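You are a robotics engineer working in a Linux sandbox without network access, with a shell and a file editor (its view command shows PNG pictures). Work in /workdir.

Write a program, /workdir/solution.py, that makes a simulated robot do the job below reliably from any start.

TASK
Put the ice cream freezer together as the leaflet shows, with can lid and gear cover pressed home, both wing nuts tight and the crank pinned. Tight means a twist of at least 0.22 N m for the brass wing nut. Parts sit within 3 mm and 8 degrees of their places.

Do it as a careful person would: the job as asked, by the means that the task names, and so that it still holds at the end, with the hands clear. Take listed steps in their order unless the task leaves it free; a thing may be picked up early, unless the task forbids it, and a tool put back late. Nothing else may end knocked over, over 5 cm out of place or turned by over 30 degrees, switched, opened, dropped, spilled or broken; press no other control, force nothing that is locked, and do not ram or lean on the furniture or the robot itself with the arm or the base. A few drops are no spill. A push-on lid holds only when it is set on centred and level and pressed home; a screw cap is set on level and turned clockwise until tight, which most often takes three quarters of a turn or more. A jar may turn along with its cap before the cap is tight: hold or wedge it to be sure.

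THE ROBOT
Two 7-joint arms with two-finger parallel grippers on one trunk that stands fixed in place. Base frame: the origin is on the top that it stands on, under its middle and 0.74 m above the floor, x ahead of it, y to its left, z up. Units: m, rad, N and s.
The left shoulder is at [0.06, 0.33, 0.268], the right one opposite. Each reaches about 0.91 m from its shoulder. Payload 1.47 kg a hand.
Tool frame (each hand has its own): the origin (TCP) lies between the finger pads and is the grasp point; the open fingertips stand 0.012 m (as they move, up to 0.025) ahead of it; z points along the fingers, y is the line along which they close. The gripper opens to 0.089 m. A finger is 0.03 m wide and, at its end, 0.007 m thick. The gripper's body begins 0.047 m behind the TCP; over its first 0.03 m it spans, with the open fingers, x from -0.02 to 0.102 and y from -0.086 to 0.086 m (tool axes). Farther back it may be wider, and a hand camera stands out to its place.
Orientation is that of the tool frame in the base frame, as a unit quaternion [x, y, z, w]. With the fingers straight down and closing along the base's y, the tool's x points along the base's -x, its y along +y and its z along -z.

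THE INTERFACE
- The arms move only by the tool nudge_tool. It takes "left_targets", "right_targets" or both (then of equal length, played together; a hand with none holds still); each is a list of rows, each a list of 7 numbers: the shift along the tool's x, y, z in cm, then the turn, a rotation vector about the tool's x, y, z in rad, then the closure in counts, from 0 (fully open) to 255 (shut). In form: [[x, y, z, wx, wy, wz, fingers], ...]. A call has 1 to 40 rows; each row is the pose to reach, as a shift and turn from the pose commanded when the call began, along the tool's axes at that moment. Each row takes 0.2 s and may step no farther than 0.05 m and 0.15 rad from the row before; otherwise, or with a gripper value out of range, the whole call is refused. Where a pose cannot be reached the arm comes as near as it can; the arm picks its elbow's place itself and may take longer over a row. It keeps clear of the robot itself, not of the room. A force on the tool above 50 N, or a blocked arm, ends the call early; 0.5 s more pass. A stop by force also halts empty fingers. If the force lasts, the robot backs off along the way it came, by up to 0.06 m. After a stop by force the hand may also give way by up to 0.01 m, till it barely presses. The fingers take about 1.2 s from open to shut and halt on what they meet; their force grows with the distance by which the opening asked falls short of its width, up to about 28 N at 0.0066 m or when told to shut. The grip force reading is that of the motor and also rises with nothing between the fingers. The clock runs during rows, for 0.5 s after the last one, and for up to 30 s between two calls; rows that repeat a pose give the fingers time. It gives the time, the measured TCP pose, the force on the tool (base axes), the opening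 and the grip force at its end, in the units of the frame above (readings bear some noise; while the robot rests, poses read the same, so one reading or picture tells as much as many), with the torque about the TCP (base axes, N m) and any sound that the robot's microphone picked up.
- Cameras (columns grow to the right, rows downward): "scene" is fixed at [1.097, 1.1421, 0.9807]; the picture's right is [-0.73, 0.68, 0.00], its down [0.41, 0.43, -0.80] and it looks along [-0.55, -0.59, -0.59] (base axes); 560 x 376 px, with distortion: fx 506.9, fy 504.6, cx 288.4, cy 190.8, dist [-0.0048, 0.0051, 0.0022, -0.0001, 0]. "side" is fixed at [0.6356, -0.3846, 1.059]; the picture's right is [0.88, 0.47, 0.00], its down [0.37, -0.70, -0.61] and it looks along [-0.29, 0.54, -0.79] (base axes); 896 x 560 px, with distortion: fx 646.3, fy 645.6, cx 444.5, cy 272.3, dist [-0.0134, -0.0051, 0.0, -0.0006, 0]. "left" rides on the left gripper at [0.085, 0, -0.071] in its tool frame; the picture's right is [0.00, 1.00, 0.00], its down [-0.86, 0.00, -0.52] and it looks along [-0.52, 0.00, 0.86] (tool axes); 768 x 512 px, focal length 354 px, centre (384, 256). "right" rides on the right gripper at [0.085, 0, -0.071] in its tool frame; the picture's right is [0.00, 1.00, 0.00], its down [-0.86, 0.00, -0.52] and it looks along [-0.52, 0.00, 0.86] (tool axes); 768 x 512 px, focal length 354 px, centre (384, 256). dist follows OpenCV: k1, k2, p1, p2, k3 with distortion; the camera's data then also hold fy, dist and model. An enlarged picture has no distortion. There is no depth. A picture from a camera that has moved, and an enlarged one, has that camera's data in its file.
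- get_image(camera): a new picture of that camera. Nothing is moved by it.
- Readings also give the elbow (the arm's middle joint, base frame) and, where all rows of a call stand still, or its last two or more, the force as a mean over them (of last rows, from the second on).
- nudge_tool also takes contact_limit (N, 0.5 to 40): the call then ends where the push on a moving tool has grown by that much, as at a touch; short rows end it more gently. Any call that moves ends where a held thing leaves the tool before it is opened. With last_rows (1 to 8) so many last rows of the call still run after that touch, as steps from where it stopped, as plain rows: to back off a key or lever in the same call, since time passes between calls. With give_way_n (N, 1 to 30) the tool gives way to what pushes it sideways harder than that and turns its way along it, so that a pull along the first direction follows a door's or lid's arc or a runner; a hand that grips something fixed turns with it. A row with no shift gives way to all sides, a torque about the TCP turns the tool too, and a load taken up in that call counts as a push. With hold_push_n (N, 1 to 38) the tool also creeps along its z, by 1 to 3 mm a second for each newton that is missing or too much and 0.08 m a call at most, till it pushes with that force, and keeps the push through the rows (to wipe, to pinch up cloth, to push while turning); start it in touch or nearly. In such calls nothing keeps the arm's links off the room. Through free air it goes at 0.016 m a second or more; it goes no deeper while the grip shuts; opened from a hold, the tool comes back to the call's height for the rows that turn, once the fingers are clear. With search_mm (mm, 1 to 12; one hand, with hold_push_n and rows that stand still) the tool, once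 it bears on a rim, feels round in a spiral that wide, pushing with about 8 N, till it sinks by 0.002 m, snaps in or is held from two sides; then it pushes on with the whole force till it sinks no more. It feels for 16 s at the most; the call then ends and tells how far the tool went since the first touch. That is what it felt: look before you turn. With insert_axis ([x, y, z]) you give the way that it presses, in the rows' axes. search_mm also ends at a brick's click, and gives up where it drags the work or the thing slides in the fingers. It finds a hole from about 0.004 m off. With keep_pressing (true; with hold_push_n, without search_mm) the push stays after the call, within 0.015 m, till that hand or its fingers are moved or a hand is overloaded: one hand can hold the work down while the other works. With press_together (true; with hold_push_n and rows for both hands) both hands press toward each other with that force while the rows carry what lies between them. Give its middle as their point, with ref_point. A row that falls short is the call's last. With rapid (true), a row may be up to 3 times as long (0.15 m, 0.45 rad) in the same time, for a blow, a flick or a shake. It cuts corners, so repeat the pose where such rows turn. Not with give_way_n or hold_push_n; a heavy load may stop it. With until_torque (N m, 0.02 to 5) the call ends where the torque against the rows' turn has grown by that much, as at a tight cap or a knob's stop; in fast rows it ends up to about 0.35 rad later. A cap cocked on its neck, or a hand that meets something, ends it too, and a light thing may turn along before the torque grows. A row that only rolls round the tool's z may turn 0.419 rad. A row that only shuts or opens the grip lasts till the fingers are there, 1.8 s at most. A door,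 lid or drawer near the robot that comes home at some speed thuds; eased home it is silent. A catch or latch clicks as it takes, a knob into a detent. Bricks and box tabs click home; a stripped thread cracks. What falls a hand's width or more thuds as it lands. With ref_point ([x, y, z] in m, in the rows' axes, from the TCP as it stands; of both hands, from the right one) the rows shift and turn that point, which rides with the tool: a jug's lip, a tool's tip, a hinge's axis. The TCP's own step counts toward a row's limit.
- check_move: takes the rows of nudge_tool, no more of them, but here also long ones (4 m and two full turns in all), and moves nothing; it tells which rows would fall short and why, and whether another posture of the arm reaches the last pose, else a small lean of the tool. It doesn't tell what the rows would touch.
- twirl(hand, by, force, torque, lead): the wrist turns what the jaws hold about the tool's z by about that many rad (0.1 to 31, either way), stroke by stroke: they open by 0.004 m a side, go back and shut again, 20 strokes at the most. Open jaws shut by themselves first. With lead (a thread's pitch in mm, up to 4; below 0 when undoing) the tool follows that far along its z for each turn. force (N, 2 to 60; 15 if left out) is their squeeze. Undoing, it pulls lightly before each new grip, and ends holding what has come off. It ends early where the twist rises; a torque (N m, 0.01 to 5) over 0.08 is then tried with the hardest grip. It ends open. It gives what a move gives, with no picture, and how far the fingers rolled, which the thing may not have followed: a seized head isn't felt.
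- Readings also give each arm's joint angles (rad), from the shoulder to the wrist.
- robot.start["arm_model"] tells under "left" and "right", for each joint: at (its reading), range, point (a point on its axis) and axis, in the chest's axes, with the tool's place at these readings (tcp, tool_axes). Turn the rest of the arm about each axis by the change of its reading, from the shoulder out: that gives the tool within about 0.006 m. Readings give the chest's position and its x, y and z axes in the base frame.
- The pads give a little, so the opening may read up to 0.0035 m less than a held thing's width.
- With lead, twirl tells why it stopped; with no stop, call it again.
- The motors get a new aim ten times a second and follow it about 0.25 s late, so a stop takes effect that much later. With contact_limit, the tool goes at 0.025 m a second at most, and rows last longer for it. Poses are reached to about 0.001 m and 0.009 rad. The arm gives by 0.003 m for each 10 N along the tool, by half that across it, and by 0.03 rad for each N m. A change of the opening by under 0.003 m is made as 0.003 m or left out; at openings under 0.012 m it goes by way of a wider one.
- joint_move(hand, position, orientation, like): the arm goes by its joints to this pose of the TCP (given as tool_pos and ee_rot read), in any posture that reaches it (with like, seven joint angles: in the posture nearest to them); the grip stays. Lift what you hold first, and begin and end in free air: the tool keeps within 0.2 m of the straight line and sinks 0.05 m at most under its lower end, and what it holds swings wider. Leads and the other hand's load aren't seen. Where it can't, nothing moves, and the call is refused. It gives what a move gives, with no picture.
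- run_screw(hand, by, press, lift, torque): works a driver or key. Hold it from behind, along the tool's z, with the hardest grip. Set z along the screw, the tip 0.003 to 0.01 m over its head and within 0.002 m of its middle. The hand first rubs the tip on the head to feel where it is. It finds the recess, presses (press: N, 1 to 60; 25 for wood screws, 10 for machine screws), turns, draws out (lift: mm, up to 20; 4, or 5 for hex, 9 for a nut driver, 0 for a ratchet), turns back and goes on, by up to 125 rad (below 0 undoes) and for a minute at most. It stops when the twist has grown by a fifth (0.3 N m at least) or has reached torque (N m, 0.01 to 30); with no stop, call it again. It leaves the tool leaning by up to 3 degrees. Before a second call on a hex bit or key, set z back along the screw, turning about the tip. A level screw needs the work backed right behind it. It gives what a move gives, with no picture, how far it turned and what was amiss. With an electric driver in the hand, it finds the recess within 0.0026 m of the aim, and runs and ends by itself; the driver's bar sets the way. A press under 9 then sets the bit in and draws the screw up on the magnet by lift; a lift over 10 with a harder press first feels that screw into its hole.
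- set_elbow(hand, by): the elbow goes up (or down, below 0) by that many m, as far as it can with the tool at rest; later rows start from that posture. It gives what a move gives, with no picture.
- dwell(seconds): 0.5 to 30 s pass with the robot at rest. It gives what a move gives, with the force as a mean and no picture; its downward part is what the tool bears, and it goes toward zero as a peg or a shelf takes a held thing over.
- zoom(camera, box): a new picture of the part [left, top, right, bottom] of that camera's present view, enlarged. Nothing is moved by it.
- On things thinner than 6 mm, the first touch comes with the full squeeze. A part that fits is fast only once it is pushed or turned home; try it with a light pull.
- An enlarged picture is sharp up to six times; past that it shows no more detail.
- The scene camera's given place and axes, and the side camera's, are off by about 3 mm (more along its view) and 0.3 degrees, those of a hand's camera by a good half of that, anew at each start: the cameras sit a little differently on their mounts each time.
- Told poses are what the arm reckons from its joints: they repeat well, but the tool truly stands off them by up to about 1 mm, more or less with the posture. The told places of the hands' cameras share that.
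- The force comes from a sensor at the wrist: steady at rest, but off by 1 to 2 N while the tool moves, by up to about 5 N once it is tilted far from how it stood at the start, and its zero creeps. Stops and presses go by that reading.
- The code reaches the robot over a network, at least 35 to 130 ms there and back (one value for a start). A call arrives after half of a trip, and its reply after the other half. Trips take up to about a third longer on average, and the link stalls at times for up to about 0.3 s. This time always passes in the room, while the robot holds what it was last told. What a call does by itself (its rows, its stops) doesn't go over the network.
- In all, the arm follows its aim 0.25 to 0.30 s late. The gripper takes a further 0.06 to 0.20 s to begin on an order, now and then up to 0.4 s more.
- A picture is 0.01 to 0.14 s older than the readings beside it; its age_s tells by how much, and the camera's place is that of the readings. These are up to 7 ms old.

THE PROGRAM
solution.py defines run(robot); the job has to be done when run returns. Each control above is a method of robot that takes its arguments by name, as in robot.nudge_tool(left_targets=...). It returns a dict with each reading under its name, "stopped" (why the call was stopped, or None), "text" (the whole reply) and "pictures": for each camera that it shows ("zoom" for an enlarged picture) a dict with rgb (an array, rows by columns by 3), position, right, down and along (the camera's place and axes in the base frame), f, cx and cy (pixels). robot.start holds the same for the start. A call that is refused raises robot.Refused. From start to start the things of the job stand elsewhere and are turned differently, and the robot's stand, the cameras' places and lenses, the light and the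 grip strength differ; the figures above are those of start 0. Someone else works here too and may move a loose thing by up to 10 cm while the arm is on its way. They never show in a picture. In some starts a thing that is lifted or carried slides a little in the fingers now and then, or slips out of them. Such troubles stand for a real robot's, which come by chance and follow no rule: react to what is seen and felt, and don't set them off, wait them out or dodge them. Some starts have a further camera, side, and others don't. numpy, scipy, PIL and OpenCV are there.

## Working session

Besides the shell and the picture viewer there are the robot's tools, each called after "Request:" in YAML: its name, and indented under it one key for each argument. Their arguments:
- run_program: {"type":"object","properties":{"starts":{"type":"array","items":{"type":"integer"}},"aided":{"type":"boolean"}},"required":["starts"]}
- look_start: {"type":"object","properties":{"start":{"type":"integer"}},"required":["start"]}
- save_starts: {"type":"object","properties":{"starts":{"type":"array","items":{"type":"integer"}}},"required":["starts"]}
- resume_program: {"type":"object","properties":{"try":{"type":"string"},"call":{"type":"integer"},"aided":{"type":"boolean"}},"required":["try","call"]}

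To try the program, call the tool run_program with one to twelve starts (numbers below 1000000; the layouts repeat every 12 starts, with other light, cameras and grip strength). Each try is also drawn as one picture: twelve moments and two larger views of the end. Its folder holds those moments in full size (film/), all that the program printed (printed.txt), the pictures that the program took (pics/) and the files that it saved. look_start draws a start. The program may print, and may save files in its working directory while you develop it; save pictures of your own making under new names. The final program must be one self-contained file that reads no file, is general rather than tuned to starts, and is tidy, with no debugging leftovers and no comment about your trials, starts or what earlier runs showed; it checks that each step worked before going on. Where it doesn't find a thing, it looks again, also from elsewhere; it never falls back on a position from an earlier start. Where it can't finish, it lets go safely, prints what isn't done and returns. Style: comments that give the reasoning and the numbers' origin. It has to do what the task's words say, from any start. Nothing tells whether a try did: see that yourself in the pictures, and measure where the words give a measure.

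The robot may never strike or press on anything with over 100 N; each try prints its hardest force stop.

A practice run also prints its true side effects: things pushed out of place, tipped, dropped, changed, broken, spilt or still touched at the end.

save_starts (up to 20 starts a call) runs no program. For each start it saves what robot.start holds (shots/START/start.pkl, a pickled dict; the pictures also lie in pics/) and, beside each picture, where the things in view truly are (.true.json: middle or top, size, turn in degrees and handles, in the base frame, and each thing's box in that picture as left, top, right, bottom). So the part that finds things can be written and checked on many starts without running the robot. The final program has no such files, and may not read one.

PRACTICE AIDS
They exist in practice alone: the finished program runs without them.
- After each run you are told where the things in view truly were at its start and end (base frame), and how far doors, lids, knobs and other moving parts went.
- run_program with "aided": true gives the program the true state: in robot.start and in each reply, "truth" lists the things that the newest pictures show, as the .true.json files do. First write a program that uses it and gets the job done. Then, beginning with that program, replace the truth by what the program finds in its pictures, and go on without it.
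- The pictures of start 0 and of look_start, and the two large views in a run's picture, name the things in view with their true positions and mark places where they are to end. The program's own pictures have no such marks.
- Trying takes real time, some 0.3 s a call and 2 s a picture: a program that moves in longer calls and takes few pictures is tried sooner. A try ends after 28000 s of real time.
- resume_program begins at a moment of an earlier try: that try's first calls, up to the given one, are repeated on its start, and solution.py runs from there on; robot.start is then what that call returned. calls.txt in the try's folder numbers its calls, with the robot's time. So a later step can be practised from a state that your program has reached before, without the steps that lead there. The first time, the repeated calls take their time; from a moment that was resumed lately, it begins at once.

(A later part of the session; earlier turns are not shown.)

```bash
cd /workdir; cat src/f_parts.py src/g_plan.py
```

```text
# ---------------------------------------------------------------------------
# How each part rests, how it may be held and where it belongs
# ---------------------------------------------------------------------------

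def pointing(yaw, lean=0.0):
    """Fingers down, the camera on the side that yaw points to; lean swings the hand to that side."""
    return turn(EZ * yaw) @ turn(EY * lean) @ turn(EX * math.pi)


def at(x=0, y=0, z=0, about=EZ, by=0):
    """A pose from mm and degrees."""
    return move(x * MM, y * MM, z * MM) @ turn(about * by * DEG)


def turns(count):
    return [at(by=360 * k / count) for k in range(count)]


def lowest(name, T):
    """The height of a thing's lowest point at the pose T."""
    return apply(T, SHAPES[name].corners)[:, 2].min()


def proof(name):
    """The quality from which a fit is believed. Right ones reach 0.5 to 0.9, but wood stands out less on the table."""
    return .32 if name in ('tub', 'dasher') else .41


def resting(name, *poses):
    """The poses, each lowered onto the table."""
    return [move(z=-lowest(name, T)) @ T for T in poses]


def tipped(name, *angles):
    """Rests of a round part with its axis so many degrees off upright and its x side up."""
    return resting(name, *(at(about=EY, by=-angle) for angle in angles))


def perches(name, level):
    """Poses of a part on something uneven at that height: each of its rests, and for a long part also aslant."""
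    middle = SHAPES[name].middle
    slants = (0, -.25, .25, -.5, .5, -.8, .8) if name == 'dasher' else (0,)
    return [displaced(T, np.r_[level * EZ, slant * EY], apply(T, middle)) for T in PARTS[name].rests for slant in slants]


@dataclass(eq=False)
class Grip:
    pose: np.ndarray                # of the tool, in the part's frame
    width: float                    # of the part between the fingers
    spare: float                    # how much wider they open to take it
    final: bool                     # whether it can be fitted like this
    cost: float


def grips(point, yaw, leans, width, reach=0, shift=0, spare=16, final=False, cost=0.0):
    """Grips on point (a pose) from above, leaning toward yaw, with the camera on either side.

    The fingertips pass the point by reach, and their middle line passes it shift to the side (mm).
    """
    slide = move(shift * MM, 0, reach * MM - fingertip(width * MM))
    return [Grip(point @ pointing(yaw * DEG, lean * DEG) @ slide @ roll, width * MM, spare * MM, final, cost)
            for lean in leans for roll in turns(2)]


def cornered(point, yaw, leans, width, depth, **more):
    """Leaning grips on something low: the lowest corner of the 30 mm wide pads lies depth under the point."""
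    return [grip for lean in leans for grip in grips(point, yaw, [lean], width, depth * math.cos(lean * DEG),
                                                     depth * math.sin(lean * DEG) - 15 * np.sign(lean), **more)]


def hub(floor, width):
    """Grips on an upright round part, down to floor: straight to fit it, leaning to fetch it from a tight spot."""
    return (grips(at(z=floor), 0, [0], width, final=True)[:1]
            + cornered(at(z=floor + 7), 0, [25, 50], width, 7, cost=.5))


@dataclass
class Part:
    rests: list                     # poses in which it lies still on the table
    twins: list                     # turns that leave it as it is
    grips: list
    base: str = None                # the thing that it is fitted to
    seats: list = None              # where it may end, in the frame of that thing
    way_in: np.ndarray = None       # from its seat back to where it is clear of the others
    entry: float = None             # how far before its seat it has to be in line
    marks: list = None              # groups of points on the base to aim by, one picture each
    threaded: bool = False          # whether it has to find the dasher's shaft first
    slack: float = .002             # how far short of its seat a light push may leave it
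    rights: float = 0.0             # from what tilt (degrees) it safely falls back on its foot


def anyhow(x, y, z):
    """A seat in which the part may be turned any way."""
    return [at(x, y, z) @ T for T in turns(12)]


def circle(x, y, z, radius):
    return np.array([(at(x, y, z) @ T @ at(radius))[:3, 3] for T in turns(8)])


def stud(x):
    return np.r_[circle(x, 0, 220, 6), circle(x, 0, 211, 12)]


def nut(x):
    """It is turned by its hub, and stood up by its wing tips.

    It lies on the side of its hub, where it may roll until a wing touches, or on both wings.
    """
    sides = [at(about=EX, by=90), at(about=EX, by=119)]
    hands = grips(at(z=2.5), 0, [0], 18, final=True)[:1] + cornered(at(z=8), 0, [30], 18, 5.5, cost=.5)
    for side, depth in zip(sides, (8.5, 4.9)):
        hands += grips(at(z=17) @ inv(side), -90, [0], 47.5, depth, 6, spare=12)
        hands += cornered(at(z=15.5) @ inv(side), -90, [70, 62], 47.5, depth, spare=12)
        hands += cornered(at(z=17) @ inv(side), -90, [25, -25, -60], 47.5, depth, spare=12, cost=.5)
    rests = UPRIGHT + resting('nut', *sides, sides[0] @ at(by=-17), sides[0] @ at(by=17))
    return Part(rests, turns(2), hands, 'tub', anyhow(x, 0, 209.7), .03 * EZ, .0097, [stud(x)], slack=.012, rights=28)


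def lying_nut(name, T):
    return name in NUTS and abs(T[2, 2]) < .7 and lowest(name, T) < .004


def unrolled(name, T):
    """The pose from which grips on a thing at T are reckoned: on a nut that has rolled, the jaws stay level."""
    return T @ turn(EZ * -math.atan(T[2, 0] / T[2, 1])) if lying_nut(name, T) else T


RIM = .19               # the height of the tub's rim
TIGHT = .31             # N m: the 0.22 that are asked for, and what the reading may be off by
WINGS_CLEAR = .056      # the opening at which the fingers pass round a nut's wings
PRESSED, NUTS = ('lid', 'cover'), ('nut 1', 'nut 2')
UPRIGHT = [at()]
ROUND = turns(12)
HANDLE = at(0, 48, -80, EX, -90)
STUDS, CAN_RIM, HOUSING = [stud(-106), stud(106)], [circle(0, 0, 156, 48)], [circle(0, 0, 33, 30)]
SHAFT_END = circle(0, 0, 206, 6)
SQUARE = [np.r_[circle(0, 127, 27, 9), circle(0, 112, 33, 9)]]
PARTS = {
    'tub': Part(UPRIGHT, [at()], [grip for yaw in (45, 67.5, 112.5, 135, 225, 247.5, 270, 292.5, 315)
                                  for grip in grips(at(by=yaw - 90) @ at(0, 87, 170, EX, -4), 0, [0], 10.5, spare=24)]),
    # The can is wider than the jaws open, so it is taken by its wall, or lying by a chord over its axis.
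    'can': Part(tipped('can', 0, 90), ROUND, grips(at(0, 45.3, 132), 0, [0], 5.5, spare=20, final=True)
                + grips(at(0, 45.3, 140), 0, [-20, 20], 5.5, 8, spare=20, cost=1)
                + grips(at(z=72), 0, [90], 87.4, -20, spare=1.4, cost=3),
                'tub', anyhow(0, 0, 24), .205 * EZ, .18, STUDS),
    # The dasher is fitted by its shaft, with its blades in the camera's view, and shifted on the table by two of
    # its blades. The more the shaft runs across the pads, the less it swings between them.
    'dasher': Part(resting('dasher', at(about=EY, by=90) @ at(by=45)), turns(4),
                   [grips(at(z=184), 45, [lean], 8.5, 12, spare=20, final=True, cost=cost)[0]
                    for lean, cost in ((35, 5), (46, 1), (56, 0), (66, .5))]
                   + grips(at(z=85), 45, [65, 90, 115], 63.2, -12),
                   'can', anyhow(0, 0, 4), .21 * EZ, .151, CAN_RIM),
    'lid': Part(UPRIGHT, ROUND, hub(14, 28), 'can', anyhow(0, 0, 146), .09 * EZ, .064, CAN_RIM, True, .005),
    # The frame weighs 4 N, with its middle 23 mm toward the tube. It would swing in a grip on the round housing,
    # and does on the tube unless the pads touch that over their whole width, which they do up to a lean of 12 degrees.
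    'frame': Part(UPRIGHT, [at()], grips(at(0, 46, 12.5), 90, [0], 21.6, spare=8, final=True)
                  + grips(at(0, 46, 15), 90, [12], 21.6, spare=8, final=True, cost=2.5)
                  + [grip for x in (-47, 47) for grip in grips(at(x, 0, 1.5), 0, [0], 25.8, spare=12, final=True, cost=5)],
                  'tub', [at(z=200)], .06 * EZ, .034, STUDS, True),
    'nut 1': nut(-106),
    'nut 2': nut(106),
    # Only the thin first 11 mm of the fingers fit into the housing beside the gear's hub.
    # Gear and cover lie on rim and hub when they have fallen over, and are then taken across the rim.
    'gear': Part(tipped('gear', 0, 122), ROUND, hub(17.5, 20)[:1] + hub(8.5, 20)[1:] + grips(at(z=3), 0, [85, 105, 123], 45.2, 5),
                 'frame', anyhow(0, 0, 10), .05 * EZ, .024, HOUSING, True, rights=50),
    'cover': Part(tipped('cover', 0, 138), ROUND, hub(19.5, 16.5) + grips(at(z=10), 0, [95, 115, 135], 60.2, 5),
                  'frame', anyhow(0, 0, 26), .03 * EZ, .006, HOUSING, slack=.003, rights=50),
    # The crank is stood up by its handle, so that its hub can then be taken by the sides. It is shifted by its arm.
    'crank': Part(resting('crank', at(about=EX, by=84.8), *(at(about=EY, by=87.5 * side) @ at(by=3 * side) for side in (1, -1))),
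                  [at()], grips(at(), 90, [65], 23.7, 1, -3, final=True) + grips(at(), 90, [45], 23.7, -1, -4, final=True, cost=.5)
                  + [grip for yaw in (0, 180) for lean, reach, shift in ((45, 4, 6), (65, 4, 2), (90, 9, 0))
                     for grip in grips(HANDLE, yaw, [lean], 23, reach, shift)]
                  + [grip for side in (90, -90) for grip in cornered(at(0, 2.4, -42, EY, side), 0, [0, -30, 30], 6.6, 8)],
                  'frame', [at(0, 109, 20.3)], .052 * EY, .036, SQUARE),
    # The fingertips have to stay above the crank's hub, 6 mm over the shaft. A pin that has
    # fallen over is hard to stand up again, so it is then fitted in the grip that takes it up.
    'pin': Part(tipped('pin', 0, 86), ROUND, grips(at(z=30.5), 0, [0], 12.2, final=True)[:1]
                + cornered(at(z=35), 0, [22, 45], 12.2, 6, final=True, cost=1)
                + cornered(at(0, 0, 35, EY, 90), 180, [60, 48], 12.2, 4.8, final=True, cost=2)
                + cornered(at(0, 0, 31, EY, 90), 180, [0, -30], 12.2, 4.8),
                'frame', anyhow(0, 126.6, 4.2), .04 * EZ, .0221, SQUARE, slack=.004),
}
ORDER = [name for name in PARTS if name != 'tub']
PARTS['leaflet'], PARTS['block'] = Part(UPRIGHT, [at()], []), Part(UPRIGHT, turns(4), [])

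# The order of the search, large things first so that they can be masked, and the least score
# of each: some two thirds of what it scores in plain view, and more than other things reach.
LEAST = {'tub': 1, 'can': 1.4, 'leaflet': .8, 'frame': 1.1, 'lid': 1.3, 'dasher': .85, 'crank': 1.1,
         'cover': 1.2, 'gear': 1.15, 'nut 1': .65, 'nut 2': .65, 'pin': .45, 'block': 1.45}


# ---------------------------------------------------------------------------
# Planning: which hand takes a part how, and where it changes its grip
# ---------------------------------------------------------------------------

BACK = .07          # from this far behind a grip the camera has it in the middle of its picture

# One arm's visit to a pose of the part: from posture, the tool goes straight to tool.
Visit = namedtuple('Visit', 'cost arm grip posture tool')


def best(visits):
    return min(filter(None, visits), key=lambda visit: visit.cost, default=None)


def cheapest(ways):
    return min(ways, key=FIRST, default=None)


class Planner:
    """Plans the moves of one part among the things as they stand now."""

    def __init__(self, job, name):
        self.job, self.name = job, name
        self.part, self.shape = PARTS[name], SHAPES[name]
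        self.rooms = {arm: arm.room([name], parked=True) for arm in job.arms}
        self.known = {}

    def _visit(self, arm, grip, tool, spare, way_in, picking, least=.0005, stroke=0.0):
        """The empty hand comes or goes along its own z, the full one along way_in, at least least off all things."""
        room = self.rooms[arm]
        empty = [tool @ move(z=-BACK), tool]
        full = [tool, move(*way_in) @ tool]
        turning = [tool @ turn(EZ * stroke * share) for share in (0, .5, 1)] if stroke else [tool]
        shut = room.holding(grip.width)
        if shut.hand_gap([tool], -.001 if picking else -.002)[0] < 0:
            return None
        # The table's height is known better than any thing's place, hence 0.012 m to its credit.
        wide = room.holding(grip.width + spare)
        gap = min(wide.hand_gap(line(empty, .012, 1) + line(turning, 1, .3), -.012).min(),
                  shut.hand_gap(line(full, .012, 1), -.012).min())
        if gap < least:
            return None
        poses = empty + full[1:] if picking else full[::-1] + turning[1:] + [turning[-1] @ move(z=-.05)]
        found = wide.postures(poses, arm.joints)
        if found is None:
            return None
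        # What has gone wrong before is tried again only for want of anything else.
        failures = sum(arm is other and norm(rotvec(inv(tool) @ T)) < .3 and norm(tool[:3, 3] - T[:3, 3]) < .03
                       for other, T in self.job.failures)
        # An upper arm that leans far back swings the shoulder to and fro beside the tub with every stroke.
        swaying = max(-1.1 - found[2][1], 0) if stroke else 0
        cost = found[0] + grip.cost + 3 * max(1 - gap / .012, 0) ** 2 + 10 * (failures + swaying)
        return Visit(cost, arm, grip, found[1], tool)

    def take(self, arm, grip, T):
        way_out, T = self.job.way_out(self.name, T), unrolled(self.name, T)
        return best(self._visit(arm, grip, T @ twin @ grip.pose, grip.spare, way_out, True) for twin in self.part.twins)

    def _eased(self, T, grip):
        """The tool's pose for letting go of the part at T. With a flat hand, one that rights itself is left tilted."""
        tool = T @ grip.pose
        lean = math.acos(np.clip(-tool[2, 2], -1, 1))
        if T[2, 2] < .99 or lean < 55 * DEG:
            return tool
        away = unit(tool[:3, 2] * (1, 1, 0))
        corners = apply(T, self.shape.corners)
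        foot = ((corners[corners[:, 2] < .001] - T[:3, 3]) @ away).max()
        tilt = min(self.part.rights * DEG, lean - 40 * DEG)
        return displaced(tool, np.r_[0, 0, 0, tilt * np.cross(EZ, away)], T[:3, 3] + foot * away)

    def lay(self, arm, grip, T):
        """Setting the part down on the table at T."""
        room = self.rooms[arm].holding(grip.width, self.shape, inv(grip.pose))
        tools = [self._eased(T @ twin, grip) for twin in self.part.twins[::6 if self.part.twins is ROUND else 1]]
        return best(self._visit(arm, grip, tool, grip.spare, .04 * EZ, False, least=.008)
                    for tool in tools if room.hand_gap([tool], -1)[0] > .008)

    def seat(self, arm, grip):
        """Fitting the part."""
        base = self.job.places[self.part.base]
        stroke = math.pi if self.name in NUTS else 0.0
        return best(self._visit(arm, grip, base @ T @ grip.pose, .003, base[:3, :3] @ self.part.way_in, False, stroke=stroke)
                    for T in self.part.seats)

    def _once(self, method, *arguments):
        key = method, *(x.tobytes() if isinstance(x, np.ndarray) else x for x in arguments)
            self.known[key] = method(*arguments)

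    def stops(self, T):
        """Poses on the table at which the part may wait for a new grip: where it lay, at T, then on open spots."""
        here = apply(T, self.shape.middle) * (1, 1, 0)
        here += self.job.inward(self.name, here)            # what falls off the table is gone for good
        poses = [yaw @ move(*-apply(rest, self.shape.middle) * (1, 1, 0)) @ rest for yaw in turns(12) for rest in self.part.rests]
        poses.sort(key=lambda pose: norm(rotvec(pose @ inv(T))))
        return [move(*spot) @ pose for spot in [here] + self.job.spots(self.name, here) for pose in poses]

    def hops(self, T, count):
        """The cheapest way found from T to the seat in count hops: (cost, first take, its end), or None."""
        pairs = [(arm, grip) for arm in self.job.arms for grip in self.part.grips]
        if count > 1:
            return self.relay(list(filter(None, (self._once(self.take, *pair, T) for pair in pairs))), count)
        ends = filter(None, (self._once(self.seat, arm, grip) for arm, grip in pairs if grip.final))
        both = [(self._once(self.take, end.arm, end.grip, T), end) for end in ends]
        return cheapest((take.cost + end.cost, take, None) for take, end in both if take)

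    def relay(self, takes, count):
        """The same for a way that begins with one of the takes and ends its first hop on the table."""
        ways, takes = [], sorted(takes, key=lambda take: take.cost)[:8]
        for stop in self.waiting if takes else ():
            for take in takes:
                end = self._once(self.lay, take.arm, take.grip, stop)
                rest = end and self._once(self.hops, stop, count - 1)
                if rest:
                    # The grips that cannot fit the part are the least secure, so their ways should be short.
                    far = norm(end.tool[:3, 3] - take.tool[:3, 3]) + .15 * norm(rotvec(inv(end.tool) @ take.tool))
                    ways.append((take.cost + end.cost + rest[0] + 6 * far, take, stop))
                if end:
                    break
            if len(ways) >= (8 if count == self.depth else 2):
                break
        return cheapest(ways)

    def plan(self):
        """The first hop of a good way: its cost, how to take the part, and where to set it down (None: its seat)."""
        T, ways = self.job.places[self.name], []
        self.waiting = self.stops(T)
        if any(self._once(self.seat, arm, grip) for arm in self.job.arms for grip in self.part.grips if grip.final):
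            for self.depth in (1, 2, 3):
                ways += filter(None, [self.hops(T, self.depth)])
                if ways and cheapest(ways)[0] < 5 * self.depth + 6:
                    break
        return cheapest(ways)

    def put_by(self, arm, grip):
        """Where to set down the part that arm holds in this grip: best where it can go on from, else anywhere."""
        self.waiting = self.stops(arm.source)
        for self.depth in (2, 3):
            way = self.relay([Visit(0, arm, grip, arm.joints, arm.pose)], self.depth)
            if way:
                return way[2]
        # Failing that it is let go leaning, with the hand as much more upright as it takes.
        for share in (0, .25, .5, .75, 1):
            for stop in self.waiting:
                fingers = (stop @ grip.pose)[:3, 2]
                spin = share * math.acos(np.clip(-fingers[2], -1, 1)) * unit(np.cross(EZ, fingers))
                T = resting(self.name, displaced(stop, np.r_[0, 0, 0, spin], apply(stop, self.shape.middle)))[0]
                if self.lay(arm, grip, T):
                    return T
        raise Trouble(f'the {self.name} cannot be set down as it is held')

    def rough_grips(self, T):
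        """Grips from all sides, low over the table, on whatever of the part at T then lies between the pads."""
        points = apply(T, self.shape.cloud()[0])
        low = points[points[:, 2] < .025]
        cells = np.unique(np.round((low - apply(T, self.shape.middle))[:, :2] / .04), axis=0, return_inverse=True)[1]
        for cell in set(cells.ravel()):
            point = move(*low[cells.ravel() == cell].mean(0)[:2], .008)
            for grip in (grip for yaw in range(0, 360, 30) for grip in cornered(point, yaw, [0, 30, 55], 20, 7)):
                x, y, z = apply(inv(grip.pose), points).T
                y = y[(np.abs(x) < .013) & (np.abs(y) < .05) & (-.01 < z) & (z < fingertip(.02) - .002)]
                if len(y) > 10 and np.ptp(y) < OPEN - .015:
                    tool = grip.pose @ move(y=(y.min() + y.max()) / 2)
                    yield Grip(inv(T) @ tool, np.ptp(y), .014, False, 30 / len(y))

    def drag(self):
        """How to draw the part into the open in a rough grip: (cost, visit, shift), or None."""
        T, ways = self.job.places[self.name], []
        shifts = np.array([U[:3, 0] * size for U in turns(12) for size in (.05, .1)])
        merits = self.job.openness(self.name, apply(T, self.shape.middle) * (1, 1, 0) + shifts)
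        rough = list(self.rough_grips(T))
        for arm in self.job.arms:
            whole = arm.room(parked=True)
            takes = [self._visit(arm, grip, T @ grip.pose, grip.spare, .002 * EZ, True) for grip in rough
                     if whole.holding(grip.width + grip.spare).hand_gap([T @ grip.pose], -1)[0] > .002]
            for take in sorted(filter(None, takes), key=FIRST)[:6]:
                room = self.rooms[arm].holding(take.grip.width, self.shape, inv(take.grip.pose))
                least = min(room.hand_gap([take.tool], -1)[0] - .001, .004)
                for k in np.argsort(-merits)[:np.sum(merits > -9)]:
                    end = move(*shifts[k]) @ take.tool
                    poses = [take.tool @ move(z=-BACK), take.tool, end, end @ move(z=-BACK)]
                    if (room.hand_gap(line(poses[1:], .01, 1), -1).min() > least
                            and room.postures(poses, take.posture, take.posture)):
                        ways.append((take.cost - 100 * merits[k], take, shifts[k]))
                        break
        return cheapest(ways)
```

```bash
cd /workdir; cat src/h_job.py
```

```text
# ---------------------------------------------------------------------------
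# The job
# ---------------------------------------------------------------------------

# Points on the table and camera places from which each hand sees its half of the reachable table.
LOOKOUTS = {'right': [((.33, -.1), (.4, -.17, .55)), ((.15, .1), (.24, .05, .55)), ((.38, .2), (.45, .15, .58))],
            'left': [((.45, .42), (.45, .42, .52)), ((.22, .62), (.28, .64, .5))]}


class Job:
    def __init__(self, robot):
        self.robot, self.state = robot, robot.start
        self.moved = False                  # whether the last call moved an arm
        self.snaps = 0                      # how many push fits were heard to go home
        self.places = {}                    # the poses of the things
        self.lost = {}                      # the last poses of things that have to be looked for
        self.assembly = ['tub']             # the tub and what is fitted to it
        self.failures = []                  # arms with the tool poses at which something went wrong
        self.table = None                   # its four sides
        self.walls = [(EX, -.14)]           # until they are known, nothing low goes far behind the feet
        self.home = self.stand = None       # where the tub was found, and where it stands for the work
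        self.arms = self.left, self.right = Arm(self, 'left'), Arm(self, 'right')
        self.left.other, self.right.other = self.right, self.left

    def call(self, name, **arguments):
        try:
            reply = getattr(self.robot, name)(**arguments)
        except self.robot.Refused as refusal:
            raise Trouble(f'the robot refuses a call: {refusal}') from None
        if 'left_tool_pos' in reply:
            self.state = reply
        self.moved = name in ('joint_move', 'nudge_tool')
        self.snaps += any(row.startswith('heard') and 'snap' in row for row in reply['text'].splitlines())
        return reply

    # -- what is known of the scene ----------------------------------------

    def note(self, name, T):
        """Note a thing's pose. What is fitted together moves along, level."""
        if name in self.assembly and name in self.places:
            before = self.places[name]
            step = np.r_[T[:3, 3] - before[:3, 3], rotvec(T @ inv(before)) * EZ]
            for other in self.assembly:
                self.places[other] = displaced(self.places[other], step, before[:3, 3])
        # A round part that has fallen over is reckoned with its x side up, as its grips are.
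        if PARTS[name].twins is ROUND and abs(T[2, 2]) < .9:
            T = T @ turn(EZ * math.atan2(T[2, 1], T[2, 0]))
        self.places[name] = T

    def note_table(self, table):
        """The table stands in a corner of the railing, with its back and its left end against it."""
        feet = np.array([arm.chain.foot for arm in self.arms])
        # Its sides are measured to 0.015 m, but none can be under an arm's foot.
        self.walls = [(side[:3], min(side[3] + .015, (feet @ side[:3]).min() - .07)) for side in table[[0, 3]]]
        self.table = table

    def inward(self, name, points):
        """For a part at points, the shifts that leave it 0.05 m of table on all sides to roll on."""
        return np.clip(SHAPES[name].radius + .05 - inside(self.table, points), 0, None) @ self.table[:, :3]

    def openness(self, name, points):
        """How good points on the table are for a part to wait at: clear of things and in easy reach (-9: not at all)."""
        things = np.concatenate([apply(T, SHAPES[other].cloud()[0][::5]) for other, T in self.places.items()
                                 if other != name] + [TRUNK[:5, :3]]) * (1, 1, 0)
        free = cKDTree(things).query(points)[0] - SHAPES[name].radius
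        reach = np.min([norm(points - arm.chain.foot) for arm in self.arms], 0)
        merit = np.minimum(free, .1) - .5 * np.clip(np.abs(reach - .38) - .08, 0, 1)
        return np.where((free > .02) & (reach > .2) & (norm(self.inward(name, points)) == 0), merit, -9)

    def spots(self, name, near, count=5):
        """The best open spots near a point."""
        grid = np.mgrid[-.2:.9:.02, -.6:.9:.02, 0:1].reshape(3, -1).T
        merit = self.openness(name, grid) - .12 * norm(grid - near)
        spots = []
        while len(spots) < count and merit.max() > -9:
            spots.append(grid[merit.argmax()])
            merit[norm(grid - spots[-1]) < .12] = -9
        return spots

    def off_seat(self, name, T):
        """How far a part at T is before its seat along its way in, how far beside that way, and how far askew."""
        part = PARTS[name]
        T, middle = inv(self.places[part.base]) @ T, SHAPES[name].middle
        off, way = apply(T, middle) - apply(part.seats[0], middle), unit(part.way_in)
        askew = norm(rotvec(T)) if len(part.seats) == 1 else math.acos(np.clip(T[2, 2], -1, 1))
        return off @ way, norm(np.cross(off, way)), askew

    def seated(self, name):
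        """Whether a part sits in its place. Fully in, it has a mm of play; the rest is for the measure's errors."""
        short, beside, askew = self.off_seat(name, self.places[name])
        return abs(short) < .0025 and beside < .0035 and askew < 6 * DEG

    def way_out(self, name, T):
        """The shift that frees a part at T: up from the table, or back out of its seat."""
        part = PARTS[name]
        if part.base in self.places:
            short, beside, _ = self.off_seat(name, T)
            if beside < .02 and -.01 < short < norm(part.way_in):
                return self.places[part.base][:3, :3] @ (part.way_in - short * unit(part.way_in))
        return .04 * EZ

    def choose_rests(self, swing=0.0):
        """Waiting postures: upper arm upright, hand high on the arm's own side.

        The shoulders bulge on one side. The left one's bulge points off the tub; swing turns them further.
        """
        for arm in self.arms:
            mirror = arm.chain.mirror
            out = heading(self.table[0, :3]) - mirror * 60 * DEG if arm is self.left else -30 * DEG
            shoulder = heading(self.places['tub'][:3, 3] - arm.chain.foot) - 10 * DEG if arm is self.left else out
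            for angle in (shoulder, shoulder + swing):
                rest = np.array([mirror * angle, -.15, mirror * (out - angle), 1.6, 0, 1.5, 0])
                if angle == shoulder or (abs(rest[2]) < 2.9 and arm.room().arm_gap(rest[None])[0] > .005):
                    arm.rest = rest

    def park(self, arm):
        if np.abs(arm.joints - arm.rest).max() > .15:
            arm.travel(arm.rest)

    # -- finding things ----------------------------------------------------

    def fixed_views(self):
        """Enlarged quarters of the fixed cameras' pictures; unlike the whole ones they are undistorted."""
        views = []
        for camera in sorted(set(self.robot.start['pictures']) - {'left', 'right'}):
            height, width = self.robot.start['pictures'][camera]['rgb'].shape[:2]
            for u, v in ((0, 0), (.45, 0), (0, .45), (.45, .45)):
                window = [int(x) for x in (u * width, v * height, (u + .55) * width, (v + .55) * height)]
                view = View(self.call('zoom', camera=camera, box=window)['pictures']['zoom'])
                # From over a metre away, 3 mm and 0.3 degrees put things some 8 mm off.
                view.robot, view.trust = np.r_[TRUNK, self.left.body(), self.right.body()], .2
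                views.append(view)
        return views

    def face(self, arm, point, eye):
        """Bring the hand's camera to eye, looking at point; returns whether the arm can get there."""
        along = unit(np.subtract(point, eye))
        camera = move(*eye) @ turn(np.cross(-EZ, along) / np.sinc(math.acos(-along[2]) / math.pi)) @ turn(EX * math.pi)
        room = arm.room() if arm.held else arm.room().holding(OPEN)
        tools = [camera @ roll @ inv(arm.mount) for roll in turns(8)]
        found = [room.postures([tool], arm.joints) for tool in tools if room.hand_gap([tool])[0] > .03]
        for _, posture, _ in sorted(filter(None, found), key=FIRST)[:2]:
            if arm.room().route(arm.joints, posture):
                arm.travel(posture)
                if not arm.held and arm.width < OPEN - .003:
                    arm.jaws(OPEN)
                return True
        return False

    def look_round(self, arm):
        return [arm.picture() for point, eye in LOOKOUTS[arm.side] if self.face(arm, (*point, 0), eye)]

    def candidates(self, name, views, low=(-.2, -.6), high=(.9, .9), level=0.0, doubt=1.0):
        """Where the views show a thing that rests at the height level, the likeliest pose first.

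        With a doubt under 1, finds pass that only a closer look can settle.
        """
        shape, part = SHAPES[name], PARTS[name]
        own = (self.assembly if name in self.assembly else [name]) + [arm.held for arm in self.arms]
        things = [(SHAPES[other], T) for other, T in self.places.items() if other not in own]
        taken = [apply(T, other.middle) for other, T in things if other.radius < .07] + [9 * EZ]
        rests = [move(z=self.places[name][2, 3])] if name in self.assembly[1:] else part.rests
        shift, rated, unmasked = max(shape.radius / 22, .004), [], views
        views, spread = [view.among(things) for view in views], (shift, shift, .001, .01, .01, .08)
        if level:                           # what has fallen onto the tub lies on rims and brackets of several heights
            rests, spread = perches(name, level), (shift, shift, .007, .12, .12, .08)
        # The leaflet stands before the white railing, from which only its print tells it.
        table, check = (self.table, printed) if name == 'leaflet' else (None, painted)
        for score, T in search(shape, rests, part.twins, unmasked if level else views, low, high, table):
            if score > doubt * LEAST[name] and norm(apply(T, shape.middle) - taken).min() > .02:
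                some = clearest(shape, T, views, 3)
                T, quality = fit(shape, T, some, spread, count=120)
                paint = max(check(shape, T, some), check(shape, T, views))      # glare may bleach the nearest
                if some and quality.mean() > .25 and (paint > .45 * doubt or name == 'block'):
                    rated.append((score / 2 + quality.mean() + paint, T))
        poses = [T for _, T in sorted(rated, key=FIRST, reverse=True)]
        if name == 'tub':                   # only its pad tells its two ways round apart
            poses = [max((T @ twin for twin in turns(2)), key=lambda T: painted(Shape(('steel', PAD)), T, views)) for T in poses]
        return poses

    def detect(self, name, views, *area, **options):
        """Search the views for a thing and note its place; returns whether it was found."""
        for T in self.candidates(name, views, *area, **options):
            self.note(name, T)
            return True
        return False

    def survey(self):
        """Find the things, and draw the tub away from the left arm before that arm stirs."""
        for arm in self.arms:
            arm.calibrate()
        views = self.fixed_views() + [arm.picture() for arm in self.arms] + self.look_round(self.right)
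        self.note_table(table_sides(views))
        for name in LEAST:
            self.detect(name, views)
        if 'tub' not in self.places:
            self.find('tub')
        views = [view.among([(SHAPES['tub'], self.places['tub'])]) for view in views]
        self.home, self.stand = self.places['tub'], self.tub_move()
        self.slide_tub([self.right])
        self.choose_rests()
        self.park(self.right)
        views += self.look_round(self.left)
        self.note_table(table_sides(views))
        # With all views the search is made afresh; a first find stays only if its place is left over.
        first, self.places = self.places, {'tub': self.places['tub']}
        for name in list(LEAST)[1:]:
            self.detect(name, views)
        for name, T in first.items():
            if name not in self.places and all(norm(T[:3, 3] - U[:3, 3]) > .025 for U in self.places.values()):
                self.places[name] = T
        self.lost = {name: None for name in ORDER if name not in self.places}

    def find(self, name):
        """Look for a thing in its seat if it was over that, round its last place, then all over the table."""
        last = self.lost.get(name)
        near = last is not None and (self.find_in_seat(name, last) or self.find_near(name, last))
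        if not near and not self.find_anywhere(name):
            raise Impasse(f'the {name} is not to be seen')
        self.lost.pop(name, None)

    def find_lost(self, *names):
        for name in [name for name in self.lost if name in names]:
            self.find(name)

    def landmark(self):
        """The thing that best tells where the freezer stands: the frame hides much of the tub."""
        return 'frame' if 'frame' in self.assembly else 'tub'

    def by_distance(self, point):
        return sorted(self.arms, key=lambda arm: norm(arm.pose[:3, 3] - point))

    def over_tub(self, T):
        """Whether something at T is where it may touch the tub's top or fall onto it."""
        return T[2, 3] > .02 and norm(T[:2, 3] - self.places['tub'][:2, 3]) < .2

    def find_in_seat(self, name, last):
        part = PARTS[name]
        if name in self.assembly:
            return self.examine(name, [last])
        if part.base not in self.assembly or not self.over_tub(last):
            return False
        seats = part.seats[:max(len(part.seats) // len(part.twins), 1)]
        return self.examine(name, [self.places[part.base] @ move(*unit(part.way_in) * short) @ T
                                   for T in seats for short in (0, min(part.entry, .008))])

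    def find_near(self, name, last):
        """Look from more and more sides; what is moved by a hand or falls mostly stays within 0.2 m."""
        middle, views = apply(last, SHAPES[name].middle) * (1, 1, 0), []
        levels = [0, RIM] if name not in self.assembly and self.over_tub(last) else [0]
        height = .36 + (RIM if name in self.assembly else SHAPES[name].middle[2] + levels[-1] / 2)
        for arm in self.by_distance(middle):
            self.park(arm.other)
            for side in (0, -EX, -EY, EX, EY):
                if self.face(arm, middle, middle + .13 * side + height * EZ):
                    views.append(arm.picture())
                    for level in levels if len(views) > 1 else ():
                        found = self.candidates(name, views[-3:], middle - .2, middle + .2, level)
                        if found and self.examine(name, found[:1]):
                            return True
        return False

    def find_anywhere(self, name):
        views = self.fixed_views()
        for arm in self.arms:
            self.park(arm.other)
            views += self.look_round(arm)
        tried = []
        for T in self.candidates(name, views, doubt=.7):
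            if len(tried) < 4 and all(norm(T[:3, 3] - U[:3, 3]) > SHAPES[name].radius for U in tried):
                if self.examine(name, [T]):
                    return True
                tried.append(T)
        return False

    def close_views(self, name, T):
        """An arm and its two close views of a thing at T, from different sides."""
        shape = SHAPES[name]
        middle = apply(T, shape.middle)
        open_side = heading(middle - self.places.get('tub', T)[:3, 3])
        for arm in self.by_distance(middle):
            self.park(arm.other)
            views = []
            for side in (30, -30, 90, -90, 150, -150):
                eye = middle + (.17 + 1.2 * shape.radius) * unit(.45 * turn(EZ * (open_side + side * DEG))[:3, 0] + EZ)
                if len(views) < 2 and self.face(arm, middle, eye):
                    views.append(self.snap(arm, apply(T, shape.corners), .025))
            if views:
                break
        return arm, views

    def examine(self, name, guesses):
        """Look closely whether a thing lies as one of the guesses has it, and note how; returns whether it does."""
        arm, views = self.close_views(name, guesses[0])
        if views and name not in self.assembly and abs(lowest(name, guesses[0])) < .003:
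            middle = apply(guesses[0], SHAPES[name].middle)
            guesses = guesses + self.candidates(name, [view for view, _ in views], middle - .025, middle + .025)[:1]
        T, quality = max((self.refine(arm, name, T, views, .003) for T in guesses), key=lambda found: found[1])
        if quality > max(proof(name), .4):
            self.note(name, T)
        return quality > max(proof(name), .4)

    # -- making room -------------------------------------------------------

    def slide_tub(self, arms):
        """Slide the tub by its rim to where it should stand for the work."""
        for _ in range(3):
            now = self.places['tub']
            planner = Planner(self, 'tub')
            both = [[planner.take(arm, grip, T) for T in (now, self.stand)] for arm in arms for grip in planner.part.grips]
            visit = best(a._replace(cost=a.cost + b.cost) for a, b in both if a and b)
            if visit is None or np.allclose(now, self.stand, atol=.005):
                return
            try:
                arm = visit.arm
                if arm.other in arms:
                    self.park(arm.other)
                self.fetch('tub', visit)
                arm.glide(self.stand @ inv(arm.hold), step=.004, spin=.03, contact_limit=25)
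                self.release(arm, visit.grip.spare)
                self.locate(arm, self.landmark(), .005)
                return
            except Trouble as trouble:
                self.recover(trouble)
                self.find_lost(*self.assembly)
                if norm(self.places['tub'][:3, 3] - now[:3, 3]) > .05:      # then it was not the robot's doing
                    self.home, self.stand = self.places['tub'], self.tub_move()

    def mind_tub(self):
        """The light tub creeps under the work; slide it back before it is out of place."""
        off, crept = inv(self.home) @ self.places['tub'], inv(self.stand) @ self.places['tub']
        if (norm(off[:3, 3]) > .046 or norm(rotvec(off)) > 25 * DEG) and norm(crept[:3, 3]) < .05:
            self.slide_tub(self.arms)

    def tub_move(self):
        """Where the tub should stand so that the shoulders and a turning hand clear its studs.

        The shoulder's bulge sweeps 0.135 m round the foot at a wing nut's height, and the wings
        add 0.024 m. The move stays within the 0.05 m and 30 degrees that count as in place.
        """
        tub, feet = self.places['tub'], np.array([arm.chain.foot for arm in self.arms])
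        others = {name: apply(T, SHAPES[name].cloud()[0]) for name, T in self.places.items() if name != 'tub'}
        points = np.concatenate([*others.values(), [9 * EX]])
        # The tub's wall widens by 1 in 15 from a radius of 0.083 m.
        walls = .083 + points[:, 2] / 15
        handles = np.array([apply(T, PARTS[name].grips[0].pose[:3, 3] if name == 'dasher' else SHAPES[name].middle)
                            for name, T in self.places.items() if name in ORDER] + [9 * EX])

        def rate(step, spin):
            T = move(*step) @ tub @ turn(EZ * spin)
            gaps = [(norm((points - tub[:3, 3] - share * step)[:, :2]) - walls).min() for share in (0, .5, 1)]
            ends = apply(T, [(-.106, 0, 0), (.106, 0, 0), (0, .14, 0)])
            tight = np.clip((.168, .168, .19) - norm(ends[:, None] - feet).min(1), 0, 1).sum()
            crowded = np.clip(.17 - norm((handles - T[:3, 3])[:, :2]), 0, 1)
            effort = .05 * norm(step) + .01 * abs(spin) + .008 * bool(norm(step) or spin)
            return tight + 6 * crowded @ crowded + effort + (min(gaps) < min(.008, gaps[0])), T

        rated = [rate(size * T[:3, 0], spin * DEG) for size in (0, .015, .03, .04) for T in turns(18 if size else 1)
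                 for spin in (0, -10, 10, -20, 20)]
        goals = [T for cost, T in sorted(rated, key=FIRST)[:30] if cost < 1]
        return next((T for T in goals if self.nuts_in_reach(T)), goals[0])

    def nuts_in_reach(self, tub):
        """Whether a hand could turn each of the nuts, were the tub at that pose."""
        trial = copy.copy(self)
        trial.places = {name: T for name, T in self.places.items() if name not in ORDER}
        trial.places.update(tub=tub, frame=tub @ PARTS['frame'].seats[0])
        trial.arms = trial.left, trial.right = copy.copy(self.left), copy.copy(self.right)
        for arm, other in zip(trial.arms, trial.arms[::-1]):
            arm.job, arm.other = trial, other
        trial.choose_rests()
        return all(any(Planner(trial, name).seat(arm, PARTS[name].grips[0]) for arm in trial.arms) for name in NUTS)
```

```bash
cd /workdir; cat src/i_work.py
```

```text
    # -- measuring ---------------------------------------------------------

    def measure(self, arm, name, guess, views, spread, **options):
        """Fit a standing thing's shape to views (each with the tool's pose); returns its pose and the fit's quality."""
        T, quality = fit(SHAPES[name], guess, [view.among(arm.things(tool, name)) for view, tool in views], spread, **options)
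        return T, quality.max(initial=0)

    def snap(self, arm, points, rim=.006):
        """A view for measuring, with the tool's pose. After a move the arm settles by another half mm."""
        if self.moved:
            self.call('dwell', seconds=.5)
        return arm.picture(points, rim), arm.pose

    def refine(self, arm, name, guess, views, shift):
        """Measure a thing that may be off by shift; returns its pose and the fit's quality."""
        if abs(lowest(name, guess)) < .003:
            guess = resting(name, guess)[0]
        spin = 1e-4 if PARTS[name].twins is ROUND and guess[2, 2] > .9 else .06
        T, quality = self.measure(arm, name, guess, views, (shift, shift, .0007, .01, .01, spin))
        if quality < .6 and name not in self.assembly:      # it may have rocked over, or lean on something
            tilted, better = self.measure(arm, name, guess, views, (shift, shift, .003, .17, .17, 2 * spin))
            if better > quality + .12:
                return tilted, better
        return T, quality

    def locate(self, arm, name, shift=.003):
        """Measure a standing thing from where the hand is."""
        view = self.snap(arm, apply(self.places[name], SHAPES[name].corners), .003 + 3 * shift)
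        T, quality = self.refine(arm, name, self.places[name], [view], shift)
        if quality < proof(name):
            raise Lost(name)
        self.note(name, T)

    def inspect(self, arm):
        """Measure how the held part sits between the fingers; returns whether it could be made out."""
        name, shape, tool, pads = arm.held, SHAPES[arm.held], arm.pose, .01 * EZ
        # It can swing about the pads, and slide between them along its weight or against a push.
        y = tool[:3, 1]
        across = unit(np.cross(y, EZ + .01 * tool[:3, 2]))
        axes = np.c_[across, y, np.cross(across, y)]

        def rate(hold, view, slide, swing, doubt):
            spread = max(slide / 4, .0006), .0005, slide, .02, swing, .02
            T, quality = fit(shape, tool @ hold, [view.among(arm.things(tool, name))], spread,
                             axes=axes, pivot=apply(inv(hold), pads))
            return quality[0] - doubt, inv(tool) @ T

        # Most often it has hardly stirred; a slide or a swing has to earn belief by a better fit.
        view = arm.picture(apply(tool @ arm.hold, shape.corners))
        rated = [rate(arm.hold, view, .0006, .015, 0), rate(arm.hold, view, .004, .08, .06)]
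        if max(rated, key=FIRST)[0] < .42:
            view = arm.picture()
            for swung in sorted(np.arange(-1.6, 1.61, .16), key=abs):
                rated.append(rate(displaced(arm.hold, np.r_[0, 0, 0, swung * EY], pads), view, .004, .08, .1))
                if rated[-1][0] > .45:
                    break
            rated.append(rate(max(rated, key=FIRST)[1], view, .003, .05, .08))
        quality, hold = max(rated, key=FIRST)
        if quality > .25:
            arm.hold = hold
        return quality > .25

    def check_hold(self, arm):
        """Look at the held part, and give up the plan for it if it has swung or cannot be made out."""
        before = arm.hold
        if not self.inspect(arm) and arm.grip.final:
            arm.grip = replace(arm.grip, final=False)
            raise Trouble(f'the {arm.held} cannot be made out in the hand')
        if norm(rotvec(inv(before) @ arm.hold)) > 10 * DEG:
            arm.swings += 1
            raise Trouble(f'the {arm.held} has swung in the fingers')

    def vantages(self, arm, name, marks):
        """Two poses near the tool's from which the camera sees the marks well, and from different sides."""
        start, room = arm.aim, arm.room()
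        points = np.concatenate(marks)
        options = []
        for tilt in (0, -.5, .5):           # a hand that leans far has to be righted for the look
            if tilt and max(option[0] for option in options) > .15:
                break
            for shift in np.mgrid[-2:3, -2:3, 0:2].reshape(3, -1).T * .04:
                tool = move(*shift) @ start @ turn(EY * tilt)
                view = arm.view(tool)
                seen = view.sees(points, arm.things(tool, None))
                rays = points - view.eye
                options.append((np.mean(seen * np.minimum(.13 / norm(rays), 1)) - .3 * norm(shift), unit(rays), tool))
        chosen = []
        for _ in range(2):
            def merit(option):
                apart = norm(np.cross(option[1], chosen[0][1])).mean() if chosen else 1
                return option[0] * min(apart, .5)
            for option in sorted(options, key=merit, reverse=True)[:25]:
                way = [chosen[0][2] if chosen else start, option[2], start]
                if (room.hand_gap(line(way, .015, .1)).min() > min(.008, room.hand_gap([start])[0] - .002)
                        and room.postures([start] + way, arm.joints, arm.joints)):
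                    chosen.append(option)
                    break
            if not chosen:
                return [start]
        return [option[2] for option in chosen]

    def sight(self, arm, name, marks, more=()):
        """Measure a fitted thing round its marks with this arm, so that the arm's own errors cancel."""
        start = arm.aim
        groups = [apply(self.places[name], mark) for mark in marks] + list(more)
        views = []
        for tool in self.vantages(arm, name, groups):
            arm.glide(tool)
            views += [self.snap(arm, group) for group in groups if arm.view(tool).sees(group, arm.things(tool, None)).mean() > .2]
        arm.glide(start)
        spin = 1e-4 if PARTS[name].twins is ROUND else .02
        for shift in (.002, .006):
            T, quality = self.measure(arm, name, self.places[name], views, (shift, shift, .001, .003, .003, spin),
                                      pivot=np.concatenate(marks).mean(0))
            if quality > proof(name) or not views:   # out of this hand's view, it is taken as it was last seen
                self.note(name, T)
                return views
        raise Lost(name)

    # -- handling ----------------------------------------------------------

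    def close_in(self, name, visit):
        """Bring the open hand round a thing as the visit plans it, with two looks on the way."""
        arm, grip = visit.arm, visit.grip
        relative = inv(unrolled(name, self.places[name])) @ visit.tool
        arm.jaws(grip.width + grip.spare)
        arm.travel(visit.posture)
        self.locate(arm, name, .005)
        tool, room = unrolled(name, self.places[name]) @ relative, arm.room([name])
        if (norm(np.cross(tool[:3, 1], visit.tool[:3, 1])) > .2 or room.hand_gap([tool], -.002)[0] < 0
                or not room.postures([arm.pose, tool], arm.joints, arm.joints)):
            raise Trouble(f'the {name} lies otherwise than was thought')
        arm.glide(tool @ move(z=-.035))
        self.locate(arm, name)
        tool = unrolled(name, self.places[name]) @ relative
        # The fingertips keep 1 mm off the table, but a nut's lower wing may end 4 mm over it and needs their all.
        height = Room.height(hand_balls(grip.width), tool)
        tool = move(z=-height if lying_nut(name, self.places[name]) else max(.001 - height, 0)) @ tool
        arm.glide(tool, step=.004, contact_limit=6)
        if norm(arm.pose[:3, 3] - tool[:3, 3]) > .003:
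            raise Trouble(f'the fingers meet something beside the {name}')

    def fetch(self, name, visit):
        """Take a thing in the visit's grip."""
        arm, grip = visit.arm, visit.grip
        self.failures.append((arm, visit.tool))             # until it has worked
        self.close_in(name, visit)
        # Asking for 9 mm less gives the full squeeze, and fingers that miss do not ride up on the thing.
        arm.jaws(grip.width - .009 if grip.width > .025 else 0)
        if not -.0045 < arm.width - grip.width < .003:
            arm.jaws(grip.width + grip.spare)
            raise Trouble(f'the fingers miss the {name}')
        arm.closure = counts(0)
        arm.held, arm.hold, arm.grip, arm.source = name, inv(arm.pose) @ self.places[name], grip, self.places[name]
        arm.swings = 0
        self.failures.pop()

    def dislodge(self, name):
        """Draw a part that no hand can take as it lies along the table into the open; returns whether it could."""
        way = Planner(self, name).drag()
        if way:
            _, visit, shift = way
            arm = visit.arm
            self.park(arm.other)
            self.failures.append((arm, visit.tool))
            self.close_in(name, visit)
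            start = arm.pose
            arm.jaws(0)
            arm.glide(move(*shift + .002 * EZ) @ arm.aim, step=.005, contact_limit=12)
            self.places[name] = arm.pose @ inv(start) @ self.places[name]
            arm.jaws(visit.grip.width + visit.grip.spare)
            arm.glide(arm.aim @ move(z=-BACK), step=.01)
        return bool(way)

    def lift(self, arm):
        arm.glide(move(*self.way_out(arm.held, arm.source)) @ arm.aim, step=.01)
        self.inspect(arm)
        if arm.held == 'dasher' and arm.grip.final:
            self.upend(arm)

    def upend(self, arm):
        """Stand the dasher on end over the place where it lay, so that it hangs from the fingers on its way."""
        T, room = arm.aim @ arm.hold, arm.room()
        toward, floor = -unit(T[:3, 2] * (1, 1, 0)), lowest('dasher', T)
        for shift in (.09, 0, .18):         # from the hand staying over its place to the foot doing so
            way = [displaced(T, np.r_[shift * (1 - math.cos(angle)) * toward, angle * np.cross(EZ, toward)], arm.aim[:3, 3])
                   for angle in np.linspace(0, math.acos(T[2, 2]), 13)]
            tools = [move(z=floor - lowest('dasher', U)) @ U @ inv(arm.hold) for U in way]
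            if room.hand_gap(tools).min() > .008 and room.postures(tools, arm.joints, arm.joints):
                arm.glide(*tools[1:], spin=.08)
                return

    def release(self, arm, spare):
        """Open the fingers by spare and draw them back."""
        self.note(arm.held, arm.pose @ arm.hold)
        arm.held = None
        arm.jaws(arm.grip.width + spare)
        arm.glide(arm.aim @ move(z=-.02), step=.005)
        arm.glide(arm.aim @ move(z=.02 - BACK))

    def sags(self, arm):
        """Whether the hand holds the frame too weakly to keep it level. Other parts come to hang as they are fitted."""
        return arm.held == 'frame' and arm.swings > 1

    def as_held(self, arm):
        """The grip as it is now. A frame that sags has to go back to the table, which turns it level again."""
        return replace(arm.grip, final=False) if self.sags(arm) else replace(arm.grip, pose=inv(arm.hold), cost=0)

    def lay(self, arm, stop=None):
        """Set the held part down on the table, at the pose stop if it can be done as it is held."""
        name, grip = arm.held, self.as_held(arm)
        planner = Planner(self, name)
        if stop is None or not planner.lay(arm, grip, stop):
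            stop = planner.put_by(arm, grip)
        visit = planner.lay(arm, grip, stop)
        goal = visit.tool @ arm.hold
        self.failures.append((arm, visit.tool))             # until it has worked
        arm.travel(visit.posture)
        self.failures.pop()
        if not self.sags(arm):
            self.check_hold(arm)
        tool = goal @ inv(arm.hold)
        if not arm.glide(move(z=.006) @ tool, step=.005, contact_limit=8)['stopped']:
            arm.glide(move(z=-.003) @ tool, step=.001, contact_limit=3)
        self.release(arm, grip.spare)
        self.places[name] = stop
        self.locate(arm, name)

    def recover(self, trouble):
        """After a trouble, mark what is lost, and draw the hands back from whatever they are near."""
        print(f'{trouble}; trying again')
        if isinstance(trouble, Lost):
            if trouble.name not in self.assembly:
                self.lost[trouble.name] = self.places.pop(trouble.name)
            if trouble.name in self.assembly or self.over_tub(self.lost[trouble.name]):
                self.lost = {self.landmark(): self.places[self.landmark()], **self.lost}
        for arm in self.arms:
            back = [arm.pose, arm.pose @ move(z=-.05)]
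            room = arm.room()
            try:
                if arm.held and room.hand_gap(back[:1])[0] < .008:
                    arm.glide(move(*self.way_out(arm.held, arm.pose @ arm.hold)) @ arm.pose, step=.004, contact_limit=15)
                elif not arm.held and room.hand_gap(back[:1])[0] < .04 and room.hand_gap(back[1:])[0] > 0:
                    arm.glide(back[1], step=.01, contact_limit=15)
            except Lost as loss:
                self.recover(loss)
```

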